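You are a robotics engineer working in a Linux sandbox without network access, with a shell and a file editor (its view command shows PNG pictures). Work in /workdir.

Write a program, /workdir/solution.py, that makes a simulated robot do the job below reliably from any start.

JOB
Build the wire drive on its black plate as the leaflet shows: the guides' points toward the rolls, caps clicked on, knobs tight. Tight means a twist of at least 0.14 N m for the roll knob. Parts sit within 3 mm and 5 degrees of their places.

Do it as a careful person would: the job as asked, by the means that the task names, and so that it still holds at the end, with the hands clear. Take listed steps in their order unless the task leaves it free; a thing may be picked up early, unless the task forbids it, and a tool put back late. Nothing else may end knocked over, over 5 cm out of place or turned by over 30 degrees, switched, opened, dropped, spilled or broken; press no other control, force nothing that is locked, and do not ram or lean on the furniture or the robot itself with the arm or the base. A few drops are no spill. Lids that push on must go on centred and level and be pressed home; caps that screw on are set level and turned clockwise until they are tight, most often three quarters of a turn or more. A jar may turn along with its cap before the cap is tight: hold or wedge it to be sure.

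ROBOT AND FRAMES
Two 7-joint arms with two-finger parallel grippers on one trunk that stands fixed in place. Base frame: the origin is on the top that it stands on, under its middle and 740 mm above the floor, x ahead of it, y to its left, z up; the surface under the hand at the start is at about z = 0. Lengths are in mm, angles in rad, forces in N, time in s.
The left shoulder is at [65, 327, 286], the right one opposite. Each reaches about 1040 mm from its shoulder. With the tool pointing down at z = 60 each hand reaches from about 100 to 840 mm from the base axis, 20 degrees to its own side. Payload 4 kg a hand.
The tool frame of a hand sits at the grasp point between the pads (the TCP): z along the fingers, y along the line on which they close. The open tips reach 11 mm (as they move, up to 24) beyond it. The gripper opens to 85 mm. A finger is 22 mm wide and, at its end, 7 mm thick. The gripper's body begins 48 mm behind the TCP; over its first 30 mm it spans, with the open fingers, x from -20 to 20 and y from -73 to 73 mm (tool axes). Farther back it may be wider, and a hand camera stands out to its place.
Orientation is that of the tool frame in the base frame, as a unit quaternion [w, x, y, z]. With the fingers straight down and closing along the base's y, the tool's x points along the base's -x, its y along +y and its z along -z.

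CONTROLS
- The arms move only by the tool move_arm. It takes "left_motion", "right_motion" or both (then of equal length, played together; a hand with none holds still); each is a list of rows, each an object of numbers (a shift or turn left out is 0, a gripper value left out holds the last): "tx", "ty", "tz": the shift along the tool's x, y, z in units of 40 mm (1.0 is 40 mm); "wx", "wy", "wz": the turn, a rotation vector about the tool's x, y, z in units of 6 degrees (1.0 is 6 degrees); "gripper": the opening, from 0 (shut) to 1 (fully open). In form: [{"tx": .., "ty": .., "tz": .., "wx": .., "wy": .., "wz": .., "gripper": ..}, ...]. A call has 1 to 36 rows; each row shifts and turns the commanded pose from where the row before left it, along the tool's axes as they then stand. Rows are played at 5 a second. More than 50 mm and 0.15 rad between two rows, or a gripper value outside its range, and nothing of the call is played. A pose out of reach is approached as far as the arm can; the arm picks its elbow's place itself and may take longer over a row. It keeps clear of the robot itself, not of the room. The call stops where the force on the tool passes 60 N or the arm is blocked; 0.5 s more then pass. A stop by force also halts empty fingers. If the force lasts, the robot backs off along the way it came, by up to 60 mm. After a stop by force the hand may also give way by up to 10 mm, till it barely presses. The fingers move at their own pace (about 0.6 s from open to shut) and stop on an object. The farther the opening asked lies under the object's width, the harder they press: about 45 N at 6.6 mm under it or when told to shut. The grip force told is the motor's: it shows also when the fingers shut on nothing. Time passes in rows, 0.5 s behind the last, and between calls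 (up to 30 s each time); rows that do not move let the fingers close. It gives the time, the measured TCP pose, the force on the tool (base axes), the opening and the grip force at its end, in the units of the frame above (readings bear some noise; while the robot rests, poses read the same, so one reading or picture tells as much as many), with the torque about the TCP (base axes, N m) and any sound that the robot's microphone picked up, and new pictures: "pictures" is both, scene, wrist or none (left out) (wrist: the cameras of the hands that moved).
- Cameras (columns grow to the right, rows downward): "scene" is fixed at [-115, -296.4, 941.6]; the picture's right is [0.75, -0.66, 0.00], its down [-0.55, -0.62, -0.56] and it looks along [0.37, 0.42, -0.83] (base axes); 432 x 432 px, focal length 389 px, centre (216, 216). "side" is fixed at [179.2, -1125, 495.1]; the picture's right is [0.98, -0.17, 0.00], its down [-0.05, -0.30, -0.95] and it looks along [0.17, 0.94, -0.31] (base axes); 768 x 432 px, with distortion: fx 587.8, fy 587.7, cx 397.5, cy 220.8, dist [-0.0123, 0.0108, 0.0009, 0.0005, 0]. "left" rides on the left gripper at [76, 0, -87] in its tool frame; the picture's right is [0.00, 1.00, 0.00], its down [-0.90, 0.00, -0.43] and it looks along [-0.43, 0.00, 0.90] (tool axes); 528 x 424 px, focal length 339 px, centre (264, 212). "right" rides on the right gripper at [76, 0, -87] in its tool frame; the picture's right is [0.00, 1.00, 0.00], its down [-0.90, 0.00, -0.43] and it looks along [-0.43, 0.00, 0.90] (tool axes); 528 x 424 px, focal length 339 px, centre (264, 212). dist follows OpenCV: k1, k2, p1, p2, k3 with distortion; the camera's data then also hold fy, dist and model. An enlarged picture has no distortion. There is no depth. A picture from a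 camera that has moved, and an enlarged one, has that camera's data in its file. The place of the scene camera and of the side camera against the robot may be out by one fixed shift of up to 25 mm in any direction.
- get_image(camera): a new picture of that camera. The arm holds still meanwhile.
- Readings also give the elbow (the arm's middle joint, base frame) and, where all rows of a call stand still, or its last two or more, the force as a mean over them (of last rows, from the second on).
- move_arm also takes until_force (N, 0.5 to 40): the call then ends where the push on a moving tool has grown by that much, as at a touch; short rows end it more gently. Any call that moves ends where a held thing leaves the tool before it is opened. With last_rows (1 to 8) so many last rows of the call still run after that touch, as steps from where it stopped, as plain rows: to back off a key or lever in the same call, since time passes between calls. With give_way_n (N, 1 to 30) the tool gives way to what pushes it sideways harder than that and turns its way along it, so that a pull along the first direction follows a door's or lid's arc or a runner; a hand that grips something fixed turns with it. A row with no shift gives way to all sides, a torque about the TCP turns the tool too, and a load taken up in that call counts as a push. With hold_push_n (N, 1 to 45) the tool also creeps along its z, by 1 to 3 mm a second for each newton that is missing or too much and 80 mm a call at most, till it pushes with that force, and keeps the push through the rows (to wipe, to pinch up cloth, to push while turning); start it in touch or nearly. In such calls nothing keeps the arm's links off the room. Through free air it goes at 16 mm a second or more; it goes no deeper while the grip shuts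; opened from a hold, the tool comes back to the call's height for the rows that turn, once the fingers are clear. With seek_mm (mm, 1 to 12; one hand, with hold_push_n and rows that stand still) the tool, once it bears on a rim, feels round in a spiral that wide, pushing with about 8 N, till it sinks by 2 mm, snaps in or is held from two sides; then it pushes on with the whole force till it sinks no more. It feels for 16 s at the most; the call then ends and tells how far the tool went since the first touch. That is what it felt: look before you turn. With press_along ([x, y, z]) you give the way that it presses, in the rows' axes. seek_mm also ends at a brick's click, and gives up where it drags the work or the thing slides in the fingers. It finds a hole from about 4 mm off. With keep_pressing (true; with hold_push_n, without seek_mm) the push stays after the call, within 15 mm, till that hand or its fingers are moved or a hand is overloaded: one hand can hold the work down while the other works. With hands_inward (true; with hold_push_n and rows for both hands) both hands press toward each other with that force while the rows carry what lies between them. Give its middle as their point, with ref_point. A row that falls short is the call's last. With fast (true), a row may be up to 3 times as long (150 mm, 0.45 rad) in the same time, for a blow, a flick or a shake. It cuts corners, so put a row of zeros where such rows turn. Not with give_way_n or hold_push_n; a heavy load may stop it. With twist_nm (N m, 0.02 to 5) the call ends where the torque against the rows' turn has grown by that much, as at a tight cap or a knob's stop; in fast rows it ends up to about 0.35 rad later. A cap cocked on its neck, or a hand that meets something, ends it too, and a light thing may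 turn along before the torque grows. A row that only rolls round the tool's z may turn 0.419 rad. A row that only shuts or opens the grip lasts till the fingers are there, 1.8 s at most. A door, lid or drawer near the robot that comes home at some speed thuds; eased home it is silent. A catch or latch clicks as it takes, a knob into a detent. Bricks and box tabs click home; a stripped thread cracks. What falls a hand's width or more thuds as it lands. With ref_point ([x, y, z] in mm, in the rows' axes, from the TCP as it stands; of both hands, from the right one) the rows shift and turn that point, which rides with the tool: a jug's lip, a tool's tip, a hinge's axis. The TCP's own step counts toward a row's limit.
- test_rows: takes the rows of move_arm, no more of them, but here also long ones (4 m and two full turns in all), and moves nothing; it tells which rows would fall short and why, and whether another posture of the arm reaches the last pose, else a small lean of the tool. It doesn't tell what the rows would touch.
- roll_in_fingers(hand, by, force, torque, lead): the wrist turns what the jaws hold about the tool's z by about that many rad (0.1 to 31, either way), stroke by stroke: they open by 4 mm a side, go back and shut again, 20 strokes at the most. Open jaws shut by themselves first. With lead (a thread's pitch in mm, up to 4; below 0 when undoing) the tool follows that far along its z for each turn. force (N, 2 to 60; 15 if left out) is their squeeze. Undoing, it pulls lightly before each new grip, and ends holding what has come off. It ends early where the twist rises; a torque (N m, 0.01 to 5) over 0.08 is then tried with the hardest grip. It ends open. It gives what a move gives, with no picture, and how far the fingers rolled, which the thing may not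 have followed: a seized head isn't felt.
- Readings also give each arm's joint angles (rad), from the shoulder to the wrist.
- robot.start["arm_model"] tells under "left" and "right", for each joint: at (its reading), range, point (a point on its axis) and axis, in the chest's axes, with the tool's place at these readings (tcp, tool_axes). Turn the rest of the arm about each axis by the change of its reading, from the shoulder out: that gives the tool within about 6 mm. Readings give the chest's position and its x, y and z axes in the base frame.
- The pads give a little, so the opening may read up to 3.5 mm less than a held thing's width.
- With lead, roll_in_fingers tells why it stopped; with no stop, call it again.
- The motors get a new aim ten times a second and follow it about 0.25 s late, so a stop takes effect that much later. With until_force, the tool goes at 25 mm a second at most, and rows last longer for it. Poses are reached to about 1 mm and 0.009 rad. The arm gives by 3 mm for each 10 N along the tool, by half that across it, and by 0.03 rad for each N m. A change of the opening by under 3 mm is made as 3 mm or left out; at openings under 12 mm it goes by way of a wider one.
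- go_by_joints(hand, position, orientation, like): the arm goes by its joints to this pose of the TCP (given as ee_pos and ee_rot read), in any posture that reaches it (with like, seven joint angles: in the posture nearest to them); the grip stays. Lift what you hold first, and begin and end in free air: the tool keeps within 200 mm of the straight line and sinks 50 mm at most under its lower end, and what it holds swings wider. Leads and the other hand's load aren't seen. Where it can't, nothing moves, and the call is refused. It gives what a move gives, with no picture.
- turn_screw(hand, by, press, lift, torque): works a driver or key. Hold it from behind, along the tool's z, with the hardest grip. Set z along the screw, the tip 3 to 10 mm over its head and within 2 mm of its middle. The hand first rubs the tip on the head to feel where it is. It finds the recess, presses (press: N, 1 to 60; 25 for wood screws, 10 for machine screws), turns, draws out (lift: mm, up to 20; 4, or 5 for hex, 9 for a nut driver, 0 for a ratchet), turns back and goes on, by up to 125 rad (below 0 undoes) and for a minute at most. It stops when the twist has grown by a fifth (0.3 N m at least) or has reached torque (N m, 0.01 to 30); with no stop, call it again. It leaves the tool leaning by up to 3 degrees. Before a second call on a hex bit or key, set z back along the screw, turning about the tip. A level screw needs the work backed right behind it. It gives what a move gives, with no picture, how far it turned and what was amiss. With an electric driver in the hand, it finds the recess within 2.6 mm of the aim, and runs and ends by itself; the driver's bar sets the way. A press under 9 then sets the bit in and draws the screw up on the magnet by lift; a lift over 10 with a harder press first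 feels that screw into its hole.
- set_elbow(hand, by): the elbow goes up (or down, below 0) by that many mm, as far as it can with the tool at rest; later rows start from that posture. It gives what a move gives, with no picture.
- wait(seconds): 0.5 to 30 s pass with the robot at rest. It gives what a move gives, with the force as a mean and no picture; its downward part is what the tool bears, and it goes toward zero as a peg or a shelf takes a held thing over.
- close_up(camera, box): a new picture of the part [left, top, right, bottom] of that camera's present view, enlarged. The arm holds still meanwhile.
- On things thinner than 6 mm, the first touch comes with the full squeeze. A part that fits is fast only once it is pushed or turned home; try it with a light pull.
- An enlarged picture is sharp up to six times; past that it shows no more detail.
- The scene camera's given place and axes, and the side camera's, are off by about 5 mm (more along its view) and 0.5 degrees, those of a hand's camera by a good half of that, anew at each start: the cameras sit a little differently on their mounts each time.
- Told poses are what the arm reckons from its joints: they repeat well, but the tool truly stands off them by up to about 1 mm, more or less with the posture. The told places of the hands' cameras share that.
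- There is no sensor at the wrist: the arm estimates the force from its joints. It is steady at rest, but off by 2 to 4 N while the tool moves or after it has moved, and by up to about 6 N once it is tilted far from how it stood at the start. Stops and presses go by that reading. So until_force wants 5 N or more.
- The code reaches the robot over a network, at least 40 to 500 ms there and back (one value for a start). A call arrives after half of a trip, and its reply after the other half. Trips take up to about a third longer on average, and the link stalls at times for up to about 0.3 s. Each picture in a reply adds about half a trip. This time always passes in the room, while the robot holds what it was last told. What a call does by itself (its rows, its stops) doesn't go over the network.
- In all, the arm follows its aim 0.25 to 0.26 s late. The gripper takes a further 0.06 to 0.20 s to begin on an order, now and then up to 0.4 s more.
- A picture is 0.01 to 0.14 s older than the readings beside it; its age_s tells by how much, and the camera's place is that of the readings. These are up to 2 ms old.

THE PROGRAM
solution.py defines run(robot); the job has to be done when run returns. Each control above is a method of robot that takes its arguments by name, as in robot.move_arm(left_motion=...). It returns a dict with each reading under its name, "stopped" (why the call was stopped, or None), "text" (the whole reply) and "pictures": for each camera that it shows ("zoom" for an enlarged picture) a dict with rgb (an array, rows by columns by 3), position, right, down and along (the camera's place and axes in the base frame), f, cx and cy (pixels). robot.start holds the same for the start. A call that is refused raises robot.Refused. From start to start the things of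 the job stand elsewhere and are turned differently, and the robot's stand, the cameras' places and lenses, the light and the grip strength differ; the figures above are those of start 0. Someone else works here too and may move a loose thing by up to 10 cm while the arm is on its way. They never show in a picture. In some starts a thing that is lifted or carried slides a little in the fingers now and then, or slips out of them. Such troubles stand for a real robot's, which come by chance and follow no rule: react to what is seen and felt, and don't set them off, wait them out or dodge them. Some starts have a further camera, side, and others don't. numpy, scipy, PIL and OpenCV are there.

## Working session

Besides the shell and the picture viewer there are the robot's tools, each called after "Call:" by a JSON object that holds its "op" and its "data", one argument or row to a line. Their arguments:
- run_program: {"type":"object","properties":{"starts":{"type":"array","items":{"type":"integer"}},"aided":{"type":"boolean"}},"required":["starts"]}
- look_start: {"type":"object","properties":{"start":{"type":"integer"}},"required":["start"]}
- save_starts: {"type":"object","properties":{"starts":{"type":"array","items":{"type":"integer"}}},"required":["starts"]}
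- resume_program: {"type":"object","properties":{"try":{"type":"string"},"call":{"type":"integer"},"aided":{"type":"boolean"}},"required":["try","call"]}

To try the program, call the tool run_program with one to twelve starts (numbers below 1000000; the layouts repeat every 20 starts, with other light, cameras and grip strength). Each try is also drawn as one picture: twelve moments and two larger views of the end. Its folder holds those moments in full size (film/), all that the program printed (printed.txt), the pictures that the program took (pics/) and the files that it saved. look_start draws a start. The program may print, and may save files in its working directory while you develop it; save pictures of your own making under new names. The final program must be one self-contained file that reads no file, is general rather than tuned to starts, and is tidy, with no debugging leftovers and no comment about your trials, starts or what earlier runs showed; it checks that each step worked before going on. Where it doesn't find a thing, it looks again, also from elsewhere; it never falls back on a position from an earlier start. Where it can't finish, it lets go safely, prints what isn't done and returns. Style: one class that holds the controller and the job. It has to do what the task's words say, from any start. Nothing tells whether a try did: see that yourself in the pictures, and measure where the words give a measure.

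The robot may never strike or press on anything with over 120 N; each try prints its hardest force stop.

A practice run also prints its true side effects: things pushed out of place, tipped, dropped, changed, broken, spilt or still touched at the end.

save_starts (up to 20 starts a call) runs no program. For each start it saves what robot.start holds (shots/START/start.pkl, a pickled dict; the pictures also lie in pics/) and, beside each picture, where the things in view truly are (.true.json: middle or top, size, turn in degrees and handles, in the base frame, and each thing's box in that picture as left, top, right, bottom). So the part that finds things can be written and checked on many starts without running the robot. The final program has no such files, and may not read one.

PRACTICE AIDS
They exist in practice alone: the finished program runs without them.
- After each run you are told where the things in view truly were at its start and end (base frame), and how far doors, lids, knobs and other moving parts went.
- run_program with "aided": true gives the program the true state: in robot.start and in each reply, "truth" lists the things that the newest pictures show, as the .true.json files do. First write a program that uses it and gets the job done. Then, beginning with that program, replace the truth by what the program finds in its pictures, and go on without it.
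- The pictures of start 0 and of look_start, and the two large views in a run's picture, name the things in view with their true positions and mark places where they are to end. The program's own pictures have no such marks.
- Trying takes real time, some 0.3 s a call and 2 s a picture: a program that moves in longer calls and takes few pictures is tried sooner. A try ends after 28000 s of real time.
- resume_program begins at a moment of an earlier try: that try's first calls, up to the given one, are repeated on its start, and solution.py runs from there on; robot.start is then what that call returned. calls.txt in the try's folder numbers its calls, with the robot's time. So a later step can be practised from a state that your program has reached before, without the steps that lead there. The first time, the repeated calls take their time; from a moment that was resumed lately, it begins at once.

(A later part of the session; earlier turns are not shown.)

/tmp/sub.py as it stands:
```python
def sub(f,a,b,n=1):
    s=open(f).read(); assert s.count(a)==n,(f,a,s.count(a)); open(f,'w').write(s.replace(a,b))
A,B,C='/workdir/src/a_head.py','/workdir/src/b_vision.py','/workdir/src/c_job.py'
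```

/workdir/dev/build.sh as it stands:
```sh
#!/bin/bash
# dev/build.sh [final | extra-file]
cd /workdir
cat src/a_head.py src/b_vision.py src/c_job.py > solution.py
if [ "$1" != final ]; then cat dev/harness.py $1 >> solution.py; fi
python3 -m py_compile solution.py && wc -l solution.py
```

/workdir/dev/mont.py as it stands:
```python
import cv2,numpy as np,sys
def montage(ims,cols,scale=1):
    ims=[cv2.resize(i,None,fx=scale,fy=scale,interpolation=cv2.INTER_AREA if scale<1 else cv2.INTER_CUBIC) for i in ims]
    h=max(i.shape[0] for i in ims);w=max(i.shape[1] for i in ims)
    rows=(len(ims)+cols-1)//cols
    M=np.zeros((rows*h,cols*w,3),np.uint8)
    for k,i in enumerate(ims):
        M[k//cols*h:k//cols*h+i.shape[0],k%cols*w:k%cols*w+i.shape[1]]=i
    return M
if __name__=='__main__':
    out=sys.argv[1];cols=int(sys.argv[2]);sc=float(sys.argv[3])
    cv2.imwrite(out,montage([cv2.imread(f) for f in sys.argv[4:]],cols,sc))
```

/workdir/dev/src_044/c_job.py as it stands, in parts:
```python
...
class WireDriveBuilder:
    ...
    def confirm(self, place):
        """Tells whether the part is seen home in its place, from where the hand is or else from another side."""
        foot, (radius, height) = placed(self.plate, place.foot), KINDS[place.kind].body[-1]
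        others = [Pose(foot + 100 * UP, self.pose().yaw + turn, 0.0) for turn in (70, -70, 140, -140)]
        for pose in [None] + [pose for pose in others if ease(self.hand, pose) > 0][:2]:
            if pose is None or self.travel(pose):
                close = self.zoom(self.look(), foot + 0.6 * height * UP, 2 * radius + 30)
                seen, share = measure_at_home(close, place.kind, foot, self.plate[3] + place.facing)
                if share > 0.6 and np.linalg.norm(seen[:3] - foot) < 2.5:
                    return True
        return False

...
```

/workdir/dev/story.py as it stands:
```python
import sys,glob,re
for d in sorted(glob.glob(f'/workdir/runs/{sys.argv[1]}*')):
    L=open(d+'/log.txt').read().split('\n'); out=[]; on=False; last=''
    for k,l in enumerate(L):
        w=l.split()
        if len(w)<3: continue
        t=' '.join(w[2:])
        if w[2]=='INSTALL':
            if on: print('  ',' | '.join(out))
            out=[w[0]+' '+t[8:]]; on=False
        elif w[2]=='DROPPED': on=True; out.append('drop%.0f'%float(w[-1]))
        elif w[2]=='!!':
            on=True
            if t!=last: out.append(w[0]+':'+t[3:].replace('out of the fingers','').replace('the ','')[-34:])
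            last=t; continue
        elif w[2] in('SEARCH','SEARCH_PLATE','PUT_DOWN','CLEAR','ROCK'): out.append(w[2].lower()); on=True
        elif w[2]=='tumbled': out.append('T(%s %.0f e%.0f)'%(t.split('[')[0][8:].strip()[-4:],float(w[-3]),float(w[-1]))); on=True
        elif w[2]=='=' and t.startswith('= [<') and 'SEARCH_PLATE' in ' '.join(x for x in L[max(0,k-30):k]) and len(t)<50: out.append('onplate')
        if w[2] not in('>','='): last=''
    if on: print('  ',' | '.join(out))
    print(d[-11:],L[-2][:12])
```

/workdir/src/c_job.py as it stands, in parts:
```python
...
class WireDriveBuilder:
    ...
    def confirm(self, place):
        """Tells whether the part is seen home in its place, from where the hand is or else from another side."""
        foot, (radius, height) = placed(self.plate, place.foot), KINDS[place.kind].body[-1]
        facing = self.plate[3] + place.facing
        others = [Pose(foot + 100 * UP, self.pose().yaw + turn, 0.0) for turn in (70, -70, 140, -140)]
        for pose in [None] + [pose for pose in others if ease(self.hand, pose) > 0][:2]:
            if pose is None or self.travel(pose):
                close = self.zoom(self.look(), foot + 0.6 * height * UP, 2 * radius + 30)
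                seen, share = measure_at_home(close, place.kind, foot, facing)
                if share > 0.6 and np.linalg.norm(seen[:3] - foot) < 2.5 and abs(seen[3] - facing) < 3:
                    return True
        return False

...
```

Call:
{"op": "run_program", "data": {
  "starts": [0,3,7,12,15,18],
  "aided": true
}}

```text
start 0: the program ran to its end; ended at 568 s after 301 calls; force stops 0; side effects: none; picture: runs/050_start0/film.png
truly, at the start (base frame, mm): drive gear middle [203.0, 44.0, 12.0], turned 70.0 degrees; roll gear middle [382.0, 409.0, 12.0], turned -43.0 degrees; grooved feed roll middle [422.0, -119.0, 7.0], turned 32.0 degrees; roll gear middle [280.0, 545.0, 12.0], turned 132.0 degrees; grooved feed roll middle [114.0, -76.0, 7.0], turned -138.0 degrees; roll gear middle [153.0, 138.0, 12.0], turned 49.0 degrees; plain feed roll middle [552.0, -204.0, 7.0], turned 137.0 degrees; roll gear middle [456.0, 219.0, 12.0], turned 84.0 degrees; plain feed roll middle [139.0, -216.0, 7.0], turned 78.0 degrees; inlet wire guide middle [276.0, 319.0, 21.0], turned 89.0 degrees; middle wire guide middle [555.0, 386.0, 21.0], turned 71.0 degrees; outlet wire guide middle [229.0, 142.0, 21.0], turned -172.0 degrees; roll knob middle [290.0, -129.0, 14.0], turned -48.0 degrees; roll knob middle [410.0, -314.0, 14.0], turned 60.0 degrees; axle cap middle [353.0, -86.0, 8.0], turned -173.0 degrees; axle cap middle [189.0, -41.0, 8.0], turned -24.0 degrees
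truly, at the end (base frame, mm): drive gear middle [342.0, 90.0, 62.0], turned 86.0 degrees; roll gear middle [382.0, 409.0, 12.0], turned -43.0 degrees; grooved feed roll middle [422.0, -119.0, 7.0], turned 32.0 degrees; roll gear middle [280.0, 545.0, 12.0], turned 132.0 degrees; grooved feed roll middle [114.0, -76.0, 7.0], turned -138.0 degrees; roll gear middle [153.0, 138.0, 12.0], turned 49.0 degrees; plain feed roll middle [552.0, -204.0, 7.0], turned 137.0 degrees; roll gear middle [456.0, 219.0, 12.0], turned 84.0 degrees; plain feed roll middle [139.0, -216.0, 7.0], turned 78.0 degrees; inlet wire guide middle [276.0, 319.0, 21.0], turned 89.0 degrees; middle wire guide middle [555.0, 386.0, 21.0], turned 71.0 degrees; outlet wire guide middle [229.0, 142.0, 21.0], turned -172.0 degrees; roll knob middle [240.0, 60.0, 14.0], turned -47.0 degrees; roll knob middle [432.0, -266.0, 14.0], turned 45.0 degrees; axle cap middle [353.0, -86.0, 8.0], turned -173.0 degrees; axle cap middle [241.0, 220.0, 8.0], turned 6.0 degrees
gear True
Starting over with the right knob: laid down.
knob True 57
Starting over with the right knob: laid down.
knob True 36
Starting over with the right knob: laid down.
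knob True 36
Starting over with the right knob: laid down.
knob True 56
Starting over with the drive gear's cap: laid down.
cap True 39
calls 301 t 567.4 cpu 55 troubles []

start 3: the program ran to its end; ended at 588 s after 345 calls; force stops 0; side effects: none; picture: runs/050_start3/film.png
truly, at the start (base frame, mm): drive gear middle [282.0, 385.0, 12.0], turned -28.0 degrees; roll gear middle [127.0, 84.0, 12.0], turned -65.0 degrees; grooved feed roll middle [187.0, -85.0, 7.0], turned 138.0 degrees; roll gear middle [282.0, 293.0, 12.0], turned 175.0 degrees; grooved feed roll middle [305.0, -238.0, 7.0], turned -121.0 degrees; roll gear middle [400.0, 398.0, 12.0], turned 40.0 degrees; plain feed roll middle [396.0, -207.0, 7.0], turned 164.0 degrees; roll gear middle [289.0, 528.0, 12.0], turned 120.0 degrees; plain feed roll middle [292.0, -72.0, 7.0], turned -167.0 degrees; inlet wire guide middle [168.0, 235.0, 21.0], turned -52.0 degrees; middle wire guide middle [472.0, 511.0, 21.0], turned 92.0 degrees; outlet wire guide middle [571.0, 435.0, 21.0], turned -35.0 degrees; roll knob middle [545.0, -245.0, 14.0], turned -124.0 degrees; roll knob middle [141.0, -160.0, 14.0], turned 86.0 degrees; axle cap middle [399.0, -43.0, 8.0], turned 24.0 degrees; axle cap middle [302.0, -172.0, 8.0], turned 129.0 degrees
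truly, at the end (base frame, mm): drive gear middle [292.0, 90.0, 62.0], turned 0.0 degrees; roll gear middle [127.0, 84.0, 12.0], turned -65.0 degrees; grooved feed roll middle [187.0, -85.0, 7.0], turned 138.0 degrees; roll gear middle [282.0, 293.0, 12.0], turned 175.0 degrees; grooved feed roll middle [305.0, -238.0, 7.0], turned -121.0 degrees; roll gear middle [400.0, 398.0, 12.0], turned 40.0 degrees; plain feed roll middle [396.0, -207.0, 7.0], turned 164.0 degrees; roll gear middle [289.0, 528.0, 12.0], turned 120.0 degrees; plain feed roll middle [292.0, -72.0, 7.0], turned -167.0 degrees; inlet wire guide middle [168.0, 235.0, 21.0], turned -52.0 degrees; middle wire guide middle [472.0, 511.0, 21.0], turned 92.0 degrees; outlet wire guide middle [571.0, 435.0, 21.0], turned -35.0 degrees; roll knob middle [181.0, 20.0, 14.0], turned -139.0 degrees; roll knob middle [163.0, 82.0, 14.0], turned 113.0 degrees; axle cap middle [399.0, -43.0, 8.0], turned 24.0 degrees; axle cap middle [302.0, -172.0, 8.0], turned 129.0 degrees
Starting over with the drive gear: the drive gear doesn't sit as it should.
gear True
Starting over with the right knob: laid down.
knob True 37
Starting over with the right knob: laid down.
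knob True 52
Starting over with the right knob: laid down.
knob True 40
Starting over with the right knob: laid down.
knob True 49
Starting over with the drive gear's cap: laid down.
cap True 37
calls 345 t 587.9 cpu 48 troubles []

start 7: the program ran to its end; ended at 510 s after 287 calls; force stops 0; side effects: none; picture: runs/050_start7/film.png
truly, at the start (base frame, mm): drive gear middle [303.0, 230.0, 12.0], turned -67.0 degrees; roll gear middle [218.0, 206.0, 12.0], turned -78.0 degrees; grooved feed roll middle [373.0, -114.0, 7.0], turned 24.0 degrees; roll gear middle [424.0, 345.0, 12.0], turned 19.0 degrees; grooved feed roll middle [283.0, -93.0, 7.0], turned 156.0 degrees; roll gear middle [190.0, 422.0, 12.0], turned 141.0 degrees; plain feed roll middle [114.0, 38.0, 7.0], turned 1.0 degrees; roll gear middle [248.0, 334.0, 12.0], turned 133.0 degrees; plain feed roll middle [385.0, -283.0, 7.0], turned 98.0 degrees; inlet wire guide middle [141.0, 155.0, 21.0], turned -71.0 degrees; middle wire guide middle [183.0, 348.0, 21.0], turned -90.0 degrees; outlet wire guide middle [408.0, 72.0, 21.0], turned 74.0 degrees; roll knob middle [169.0, -135.0, 14.0], turned 50.0 degrees; roll knob middle [88.0, -56.0, 14.0], turned -128.0 degrees; axle cap middle [284.0, -158.0, 8.0], turned -168.0 degrees; axle cap middle [346.0, -402.0, 8.0], turned 55.0 degrees
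truly, at the end (base frame, mm): drive gear middle [242.0, 40.0, 62.0], turned -1.0 degrees; roll gear middle [218.0, 206.0, 12.0], turned -78.0 degrees; grooved feed roll middle [373.0, -114.0, 7.0], turned 24.0 degrees; roll gear middle [424.0, 345.0, 12.0], turned 19.0 degrees; grooved feed roll middle [283.0, -93.0, 7.0], turned 156.0 degrees; roll gear middle [190.0, 422.0, 12.0], turned 141.0 degrees; plain feed roll middle [114.0, 38.0, 7.0], turned 1.0 degrees; roll gear middle [248.0, 334.0, 12.0], turned 133.0 degrees; plain feed roll middle [385.0, -283.0, 7.0], turned 98.0 degrees; inlet wire guide middle [141.0, 155.0, 21.0], turned -71.0 degrees; middle wire guide middle [183.0, 348.0, 21.0], turned -90.0 degrees; outlet wire guide middle [408.0, 72.0, 21.0], turned 74.0 degrees; roll knob middle [220.0, -120.0, 14.0], turned -9.0 degrees; roll knob middle [88.0, -56.0, 14.0], turned -128.0 degrees; axle cap middle [115.0, -58.0, 9.0], turned -174.0 degrees; axle cap middle [346.0, -402.0, 8.0], turned 55.0 degrees
gear True
Starting over with the right knob: laid down.
knob True 40
Starting over with the right knob: laid down.
knob True 52
Starting over with the right knob: laid down.
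knob True 36
Starting over with the right knob: laid down.
knob True 36
Starting over with the drive gear's cap: laid down.
cap True 49
calls 287 t 510.2 cpu 69 troubles []

start 12: the program ran to its end; ended at 490 s after 297 calls; force stops 0; side effects: none; picture: runs/050_start12/film.png
truly, at the start (base frame, mm): drive gear middle [243.0, 56.0, 12.0], turned -127.0 degrees; roll gear middle [500.0, 318.0, 12.0], turned -88.0 degrees; grooved feed roll middle [261.0, -144.0, 7.0], turned -135.0 degrees; roll gear middle [274.0, 171.0, 12.0], turned -15.0 degrees; grooved feed roll middle [437.0, -289.0, 7.0], turned 114.0 degrees; roll gear middle [485.0, 82.0, 12.0], turned 65.0 degrees; plain feed roll middle [132.0, -237.0, 7.0], turned 87.0 degrees; roll gear middle [417.0, 174.0, 12.0], turned -123.0 degrees; plain feed roll middle [186.0, -392.0, 7.0], turned -126.0 degrees; inlet wire guide middle [533.0, 381.0, 21.0], turned -127.0 degrees; middle wire guide middle [433.0, 255.0, 21.0], turned 93.0 degrees; outlet wire guide middle [409.0, 324.0, 21.0], turned 136.0 degrees; roll knob middle [308.0, -295.0, 14.0], turned -62.0 degrees; roll knob middle [342.0, -469.0, 14.0], turned -139.0 degrees; axle cap middle [587.0, -356.0, 8.0], turned 79.0 degrees; axle cap middle [374.0, -168.0, 8.0], turned 180.0 degrees
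truly, at the end (base frame, mm): drive gear middle [342.0, -10.0, 62.0], turned -92.0 degrees; roll gear middle [500.0, 318.0, 12.0], turned -88.0 degrees; grooved feed roll middle [261.0, -144.0, 7.0], turned -135.0 degrees; roll gear middle [274.0, 171.0, 12.0], turned -15.0 degrees; grooved feed roll middle [437.0, -289.0, 7.0], turned 114.0 degrees; roll gear middle [485.0, 82.0, 12.0], turned 65.0 degrees; plain feed roll middle [132.0, -237.0, 7.0], turned 87.0 degrees; roll gear middle [417.0, 174.0, 12.0], turned -123.0 degrees; plain feed roll middle [186.0, -392.0, 7.0], turned -126.0 degrees; inlet wire guide middle [533.0, 381.0, 21.0], turned -127.0 degrees; middle wire guide middle [433.0, 255.0, 21.0], turned 93.0 degrees; outlet wire guide middle [409.0, 324.0, 21.0], turned 136.0 degrees; roll knob middle [308.0, -295.0, 14.0], turned -62.0 degrees; roll knob middle [241.0, -39.0, 14.0], turned -136.0 degrees; axle cap middle [587.0, -356.0, 8.0], turned 79.0 degrees; axle cap middle [372.0, -169.0, 8.0], turned 88.0 degrees
gear True
Starting over with the right knob: laid down.
knob True 37
Starting over with the right knob: laid down.
knob True 36
Starting over with the right knob: laid down.
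knob True 36
Starting over with the right knob: laid down.
knob True 51
Starting over with the drive gear's cap: laid down.
cap True 61
calls 295 t 489.9 cpu 47 troubles []

start 15: the program ran to its end; ended at 566 s after 282 calls; force stops 0; side effects: none; picture: runs/050_start15/film.png
truly, at the start (base frame, mm): drive gear middle [558.0, 266.0, 12.0], turned 29.0 degrees; roll gear middle [251.0, 97.0, 12.0], turned -49.0 degrees; grooved feed roll middle [261.0, -215.0, 7.0], turned -36.0 degrees; roll gear middle [437.0, 423.0, 12.0], turned -89.0 degrees; grooved feed roll middle [189.0, -299.0, 7.0], turned -97.0 degrees; plain feed roll middle [187.0, -61.0, 7.0], turned -17.0 degrees; roll gear middle [232.0, 16.0, 12.0], turned 163.0 degrees; plain feed roll middle [377.0, -213.0, 7.0], turned -40.0 degrees; inlet wire guide middle [381.0, 172.0, 21.0], turned 58.0 degrees; middle wire guide middle [307.0, 160.0, 21.0], turned 114.0 degrees; outlet wire guide middle [337.0, 239.0, 21.0], turned 161.0 degrees; roll knob middle [197.0, -196.0, 14.0], turned -162.0 degrees; roll knob middle [482.0, -265.0, 14.0], turned -98.0 degrees; axle cap middle [213.0, -425.0, 8.0], turned -34.0 degrees; axle cap middle [352.0, -355.0, 8.0], turned -37.0 degrees; axle cap middle [361.0, -302.0, 8.0], turned 11.0 degrees
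truly, at the end (base frame, mm): drive gear middle [342.0, -10.0, 62.0], turned -2.0 degrees; roll gear middle [251.0, 97.0, 12.0], turned -49.0 degrees; grooved feed roll middle [261.0, -215.0, 7.0], turned -36.0 degrees; roll gear middle [437.0, 423.0, 12.0], turned -89.0 degrees; grooved feed roll middle [189.0, -299.0, 7.0], turned -97.0 degrees; plain feed roll middle [150.0, 4.0, 7.0], turned -18.0 degrees; roll gear middle [232.0, 16.0, 12.0], turned 163.0 degrees; plain feed roll middle [377.0, -213.0, 7.0], turned -40.0 degrees; inlet wire guide middle [381.0, 172.0, 21.0], turned 58.0 degrees; middle wire guide middle [307.0, 160.0, 21.0], turned 114.0 degrees; outlet wire guide middle [337.0, 239.0, 21.0], turned 161.0 degrees; roll knob middle [236.0, -95.0, 14.0], turned -70.0 degrees; roll knob middle [320.0, -179.0, 14.0], turned -99.0 degrees; axle cap middle [213.0, -425.0, 8.0], turned -34.0 degrees; axle cap middle [180.0, 61.0, 8.0], turned -37.0 degrees; axle cap middle [204.0, -76.0, 8.0], turned 14.0 degrees
gear True
Starting over with the right knob: laid down.
knob True 37
Starting over with the right knob: laid down.
knob True 36
Starting over with the right knob: laid down.
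knob True 58
Starting over with the right knob: laid down.
knob True 36
Starting over with the drive gear's cap: laid down.
cap True 39
calls 282 t 565.6 cpu 35 troubles []

start 18: the program ran to its end; ended at 610 s after 321 calls; force stops 0; side effects: none; picture: runs/050_start18/film.png
truly, at the start (base frame, mm): drive gear middle [334.0, 112.0, 12.0], turned -137.0 degrees; roll gear middle [396.0, 357.0, 12.0], turned -160.0 degrees; grooved feed roll middle [487.0, -150.0, 7.0], turned 38.0 degrees; roll gear middle [127.0, 85.0, 12.0], turned 0.0 degrees; grooved feed roll middle [154.0, -268.0, 7.0], turned -141.0 degrees; roll gear middle [284.0, 225.0, 12.0], turned -175.0 degrees; plain feed roll middle [199.0, -111.0, 7.0], turned -174.0 degrees; roll gear middle [137.0, 224.0, 12.0], turned 122.0 degrees; plain feed roll middle [397.0, -486.0, 7.0], turned 51.0 degrees; inlet wire guide middle [450.0, 54.0, 21.0], turned -95.0 degrees; middle wire guide middle [483.0, 143.0, 21.0], turned 173.0 degrees; outlet wire guide middle [493.0, -80.0, 21.0], turned 118.0 degrees; roll knob middle [352.0, -297.0, 14.0], turned -113.0 degrees; roll knob middle [148.0, -402.0, 14.0], turned -23.0 degrees; axle cap middle [174.0, -181.0, 8.0], turned -60.0 degrees; axle cap middle [423.0, -334.0, 8.0], turned 96.0 degrees
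truly, at the end (base frame, mm): drive gear middle [343.0, -110.0, 62.0], turned -90.0 degrees; roll gear middle [396.0, 357.0, 12.0], turned -160.0 degrees; grooved feed roll middle [487.0, -150.0, 7.0], turned 38.0 degrees; roll gear middle [127.0, 85.0, 12.0], turned 0.0 degrees; grooved feed roll middle [154.0, -268.0, 7.0], turned -141.0 degrees; roll gear middle [284.0, 225.0, 12.0], turned -175.0 degrees; plain feed roll middle [199.0, -111.0, 7.0], turned -174.0 degrees; roll gear middle [137.0, 224.0, 12.0], turned 122.0 degrees; plain feed roll middle [397.0, -486.0, 7.0], turned 51.0 degrees; inlet wire guide middle [450.0, 54.0, 21.0], turned -95.0 degrees; middle wire guide middle [483.0, 143.0, 21.0], turned 173.0 degrees; outlet wire guide middle [493.0, -80.0, 21.0], turned 118.0 degrees; roll knob middle [241.0, -160.0, 14.0], turned -134.0 degrees; roll knob middle [148.0, -402.0, 14.0], turned -23.0 degrees; axle cap middle [280.0, -38.0, 8.0], turned -57.0 degrees; axle cap middle [221.0, -40.0, 8.0], turned 156.0 degrees
Starting over with the drive gear: the drive gear doesn't sit as it should.
gear True
Starting over with the right knob: laid down.
knob True 38
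Starting over with the right knob: laid down.
knob True 36
Starting over with the right knob: laid down.
knob True 57
Starting over with the right knob: laid down.
knob True 36
Starting over with the drive gear's cap: laid down.
cap True 41
calls 321 t 609.6 cpu 62 troubles []
```

```bash
cd /workdir && for s in 0 3 7 12 15 18; do echo == $s; grep -A9 "SABOTAGE turn" runs/050_start$s/log.txt | grep -v "> get\|> clos" | cut -c1-170 | grep "fit_edges\|= " ; done; python3 dev/story.py 050 | cut -c1-260; python3 dev/show.py 2>/dev/null; cat dev/show.py; grep -n "CONFIRM drive" runs/050_start0/log.txt runs/050_start12/log.txt runs/050_start15/log.txt
```

```text
== 0
  72  139.5       fit_edges drive gear [342.3   89.91  49.98 -93.7    0.     0.  ] d [-0.26 -0.19 -0.02 -3.69  0.    0.  ] share 0.93
== 3
  89  162.3       fit_edges drive gear [292.44  89.64  50.2  -86.15   0.     0.  ] d [-0.03 -0.37  0.2   3.73  0.    0.  ] share 0.91
== 7
  72  131.7       fit_edges drive gear [241.65  39.23  49.86 -90.32   0.     0.  ] d [ 0.32 -0.01 -0.14 -0.41  0.    0.  ] share 0.92
  72  131.7       = True
== 12
  72  127.7       fit_edges drive gear [342.15  -9.64  49.95 -90.99   0.     0.  ] d [ 0.13  0.09 -0.05 -1.07  0.    0.  ] share 0.90
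  72  127.7       = True
== 15
  74  162.1       fit_edges drive gear [341.94 -10.43  50.12 -91.89   0.     0.  ] d [ 0.45 -0.07  0.12 -1.74  0.    0.  ] share 0.91
  74  162.1       = True
== 18
  71  140.6       fit_edges drive gear [ 342.06 -109.75   49.85  -93.14    0.      0.  ] d [ 0.41 -0.14 -0.15 -3.29  0.    0.  ] share 0.86
   75 right knob | T(gear 106 e14) | T(knob 89 e44) | put_down | put_down
   132 right knob | put_down
   168 right knob | put_down
   204 right knob | T(gear 91 e22) | T(knob 92 e43) | put_down | put_down
   260 drive gear's cap | put_down
/050_start0  301  567.4 
   72 right knob | put_down
   109 right knob | put_down
   145 right knob | put_down
   181 right knob | T(gear 120 e25) | T(knob 92 e82) | put_down | put_down
   232 drive gear's cap | T(cap 180 e71) | put_down | put_down
050_start12  295  489.9 
   74 right knob | put_down
   111 right knob | put_down
   147 right knob | T(gear 91 e13) | T(knob 95 e73) | put_down | put_down
   205 right knob | put_down
   241 drive gear's cap | put_down
050_start15  282  565.6 
   51 drive gear | 77:rive gear doesn't sit as it should | clear | put_down
   111 right knob | T(gear 150 e12) | T(knob 0 e66) | put_down
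   149 right knob | put_down
   185 right knob | T(gear 89 e34) | T(knob 92 e53) | put_down | put_down
   242 right knob | put_down
   278 drive gear's cap | put_down
050_start18  321  609.6 
   51 drive gear | put_down | 95:rive gear doesn't sit as it should | clear | put_down
   128 right knob | put_down
   165 right knob | T(gear 90 e18) | T(knob 94 e79) | put_down | put_down
   217 right knob | put_down
   257 right knob | search_plate | put_down
   306 drive gear's cap | put_down
/050_start3  345  587.9 
   72 right knob | put_down
   112 right knob | T(gear 90 e22) | T(knob 94 e81) | put_down | put_down
   164 right knob | T(gear 150 e11) | T(knob 0 e70) | put_down
   200 right knob | put_down
   236 drive gear's cap | search_plate | put_down
/050_start7  287  510.2 
"""show.py run n1 n2 ... : montage of the pictures of these calls"""
import sys,pickle,cv2,numpy as np; sys.path.insert(0,'/workdir/dev')
from mont import montage
R=pickle.load(open(f'/workdir/runs/{sys.argv[1]}/rec.pkl','rb')); R=[r for r in R if not isinstance(r[2],str)]
ims=[cv2.imdecode(p['rgb'],1)[...,::-1].copy() for n in sys.argv[2:] for p in R[int(n)][2]['pictures'].values()]
cv2.imwrite('/workdir/dev/m1.png',montage(ims,min(3,len(ims)),1 if len(ims)<3 else .8))
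runs/050_start0/log.txt:109:  70  139.5     CONFIRM drive gear
runs/050_start12/log.txt:109:  70  127.7     CONFIRM drive gear
runs/050_start15/log.txt:111:  72  162.1     CONFIRM drive gear
```

```bash
cd /workdir && sed -n 109,126p runs/050_start0/log.txt | cut -c1-170; grep -A22 "SABOTAGE turn" runs/050_start3/log.txt | grep "fit_edges"; grep -A22 "SABOTAGE turn" runs/050_start18/log.txt | grep "fit_edges"
```

```text
  70  139.5     CONFIRM drive gear
  71  139.5       > get_image
  72  139.5       > close_up
  72  139.5       fit_edges drive gear [342.3   89.91  49.98 -93.7    0.     0.  ] d [-0.26 -0.19 -0.02 -3.69  0.    0.  ] share 0.93
  72  139.5       TRAVEL P(342.0,90.1,150.0,y-141.6,l0.0)
  73  143.6         > move r 12  [341.5 90.4 150.0] F [0.6 1.2 -0.2] w 30.4 j 0.9 0.6 -0.1 1.5 0.1 1.0 -0.4 
  74  143.6       > get_image
  75  143.6       > close_up
  75  143.6       fit_edges drive gear [341.99  90.24  49.87 -90.54   0.     0.  ] d [ 0.03  0.13 -0.13 -0.53  0.    0.  ] share 0.85
  75  143.6       = True
  75  143.6 INSTALL right knob
  75  143.6   PICK knob G(28.7,<knob [ 409.5 -313.1]>,right,P(409.5,-313.1,40.5,y-135.0,l0.0),25,35)
  76  145.8     > move r 1  [341.5 90.4 150.0] F [0.6 1.2 -0.3] w 35.1 j 0.9 0.6 -0.1 1.5 0.1 1.0 -0.4 
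  76  145.8     TRAVEL P(409.5,-313.1,110.5,y-135.0,l0.0)
  77  149.7       > move r 16  [409.9 -313.5 110.2] F [0.3 0.3 -1.2] w 35.1 j -0.1 0.4 -0.2 2.1 0.1 0.6 0.6 
  77  149.7     INSPECT <knob [ 409.5 -313.1]>
  78  149.7       > get_image
  79  149.7       > close_up
  89  162.3       fit_edges drive gear [292.44  89.64  50.2  -86.15   0.     0.  ] d [-0.03 -0.37  0.2   3.73  0.    0.  ] share 0.91
  92  165.9       fit_edges drive gear [292.57  90.13  49.92 -86.41   0.     0.  ] d [ 0.1   0.12 -0.08  3.47  0.    0.  ] share 0.89
  95  171.3       fit_edges drive gear [291.62  90.04  50.14 -85.99   0.     0.  ] d [0.35 0.03 0.14 3.89 0.   0.  ] share 0.91
  71  140.6       fit_edges drive gear [ 342.06 -109.75   49.85  -93.14    0.      0.  ] d [ 0.41 -0.14 -0.15 -3.29  0.    0.  ] share 0.86
  74  144.8       fit_edges drive gear [ 342.3  -109.68   49.96  -93.32    0.      0.  ] d [ 0.65 -0.06 -0.04 -3.46  0.    0.  ] share 0.91
  77  150.6       fit_edges drive gear [ 342.17 -110.35   50.02  -93.28    0.      0.  ] d [-0.68 -0.13  0.02 -3.42  0.    0.  ] share 0.90
```

```bash
cd /workdir && python3 dev/show.py 050_start0 72 75
```

```text
(no output)
```

View /workdir/dev/m1.png

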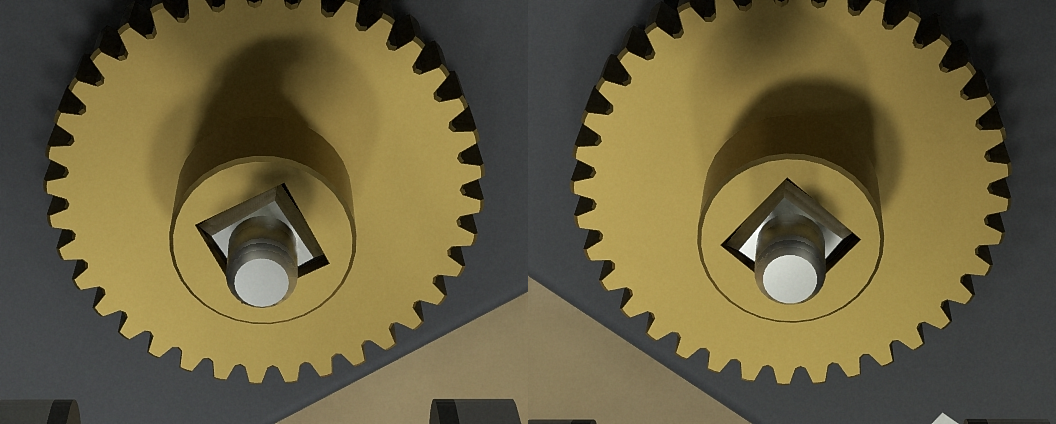

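```bash
cd /workdir && python3 - <<'E'
exec(open('/tmp/sub.py').read())
sub(C,'''                if share > 0.6 and np.linalg.norm(seen[:3] - foot) < 2.5 and abs(seen[3] - facing) < 3:
                    return True
''','''                if share > 0.6 and np.linalg.norm(seen[:3] - foot) < 2.5:
                    return abs(seen[3] - facing) < 2.5
''')
E
dev/build.sh
```

```text
1714 solution.py
```

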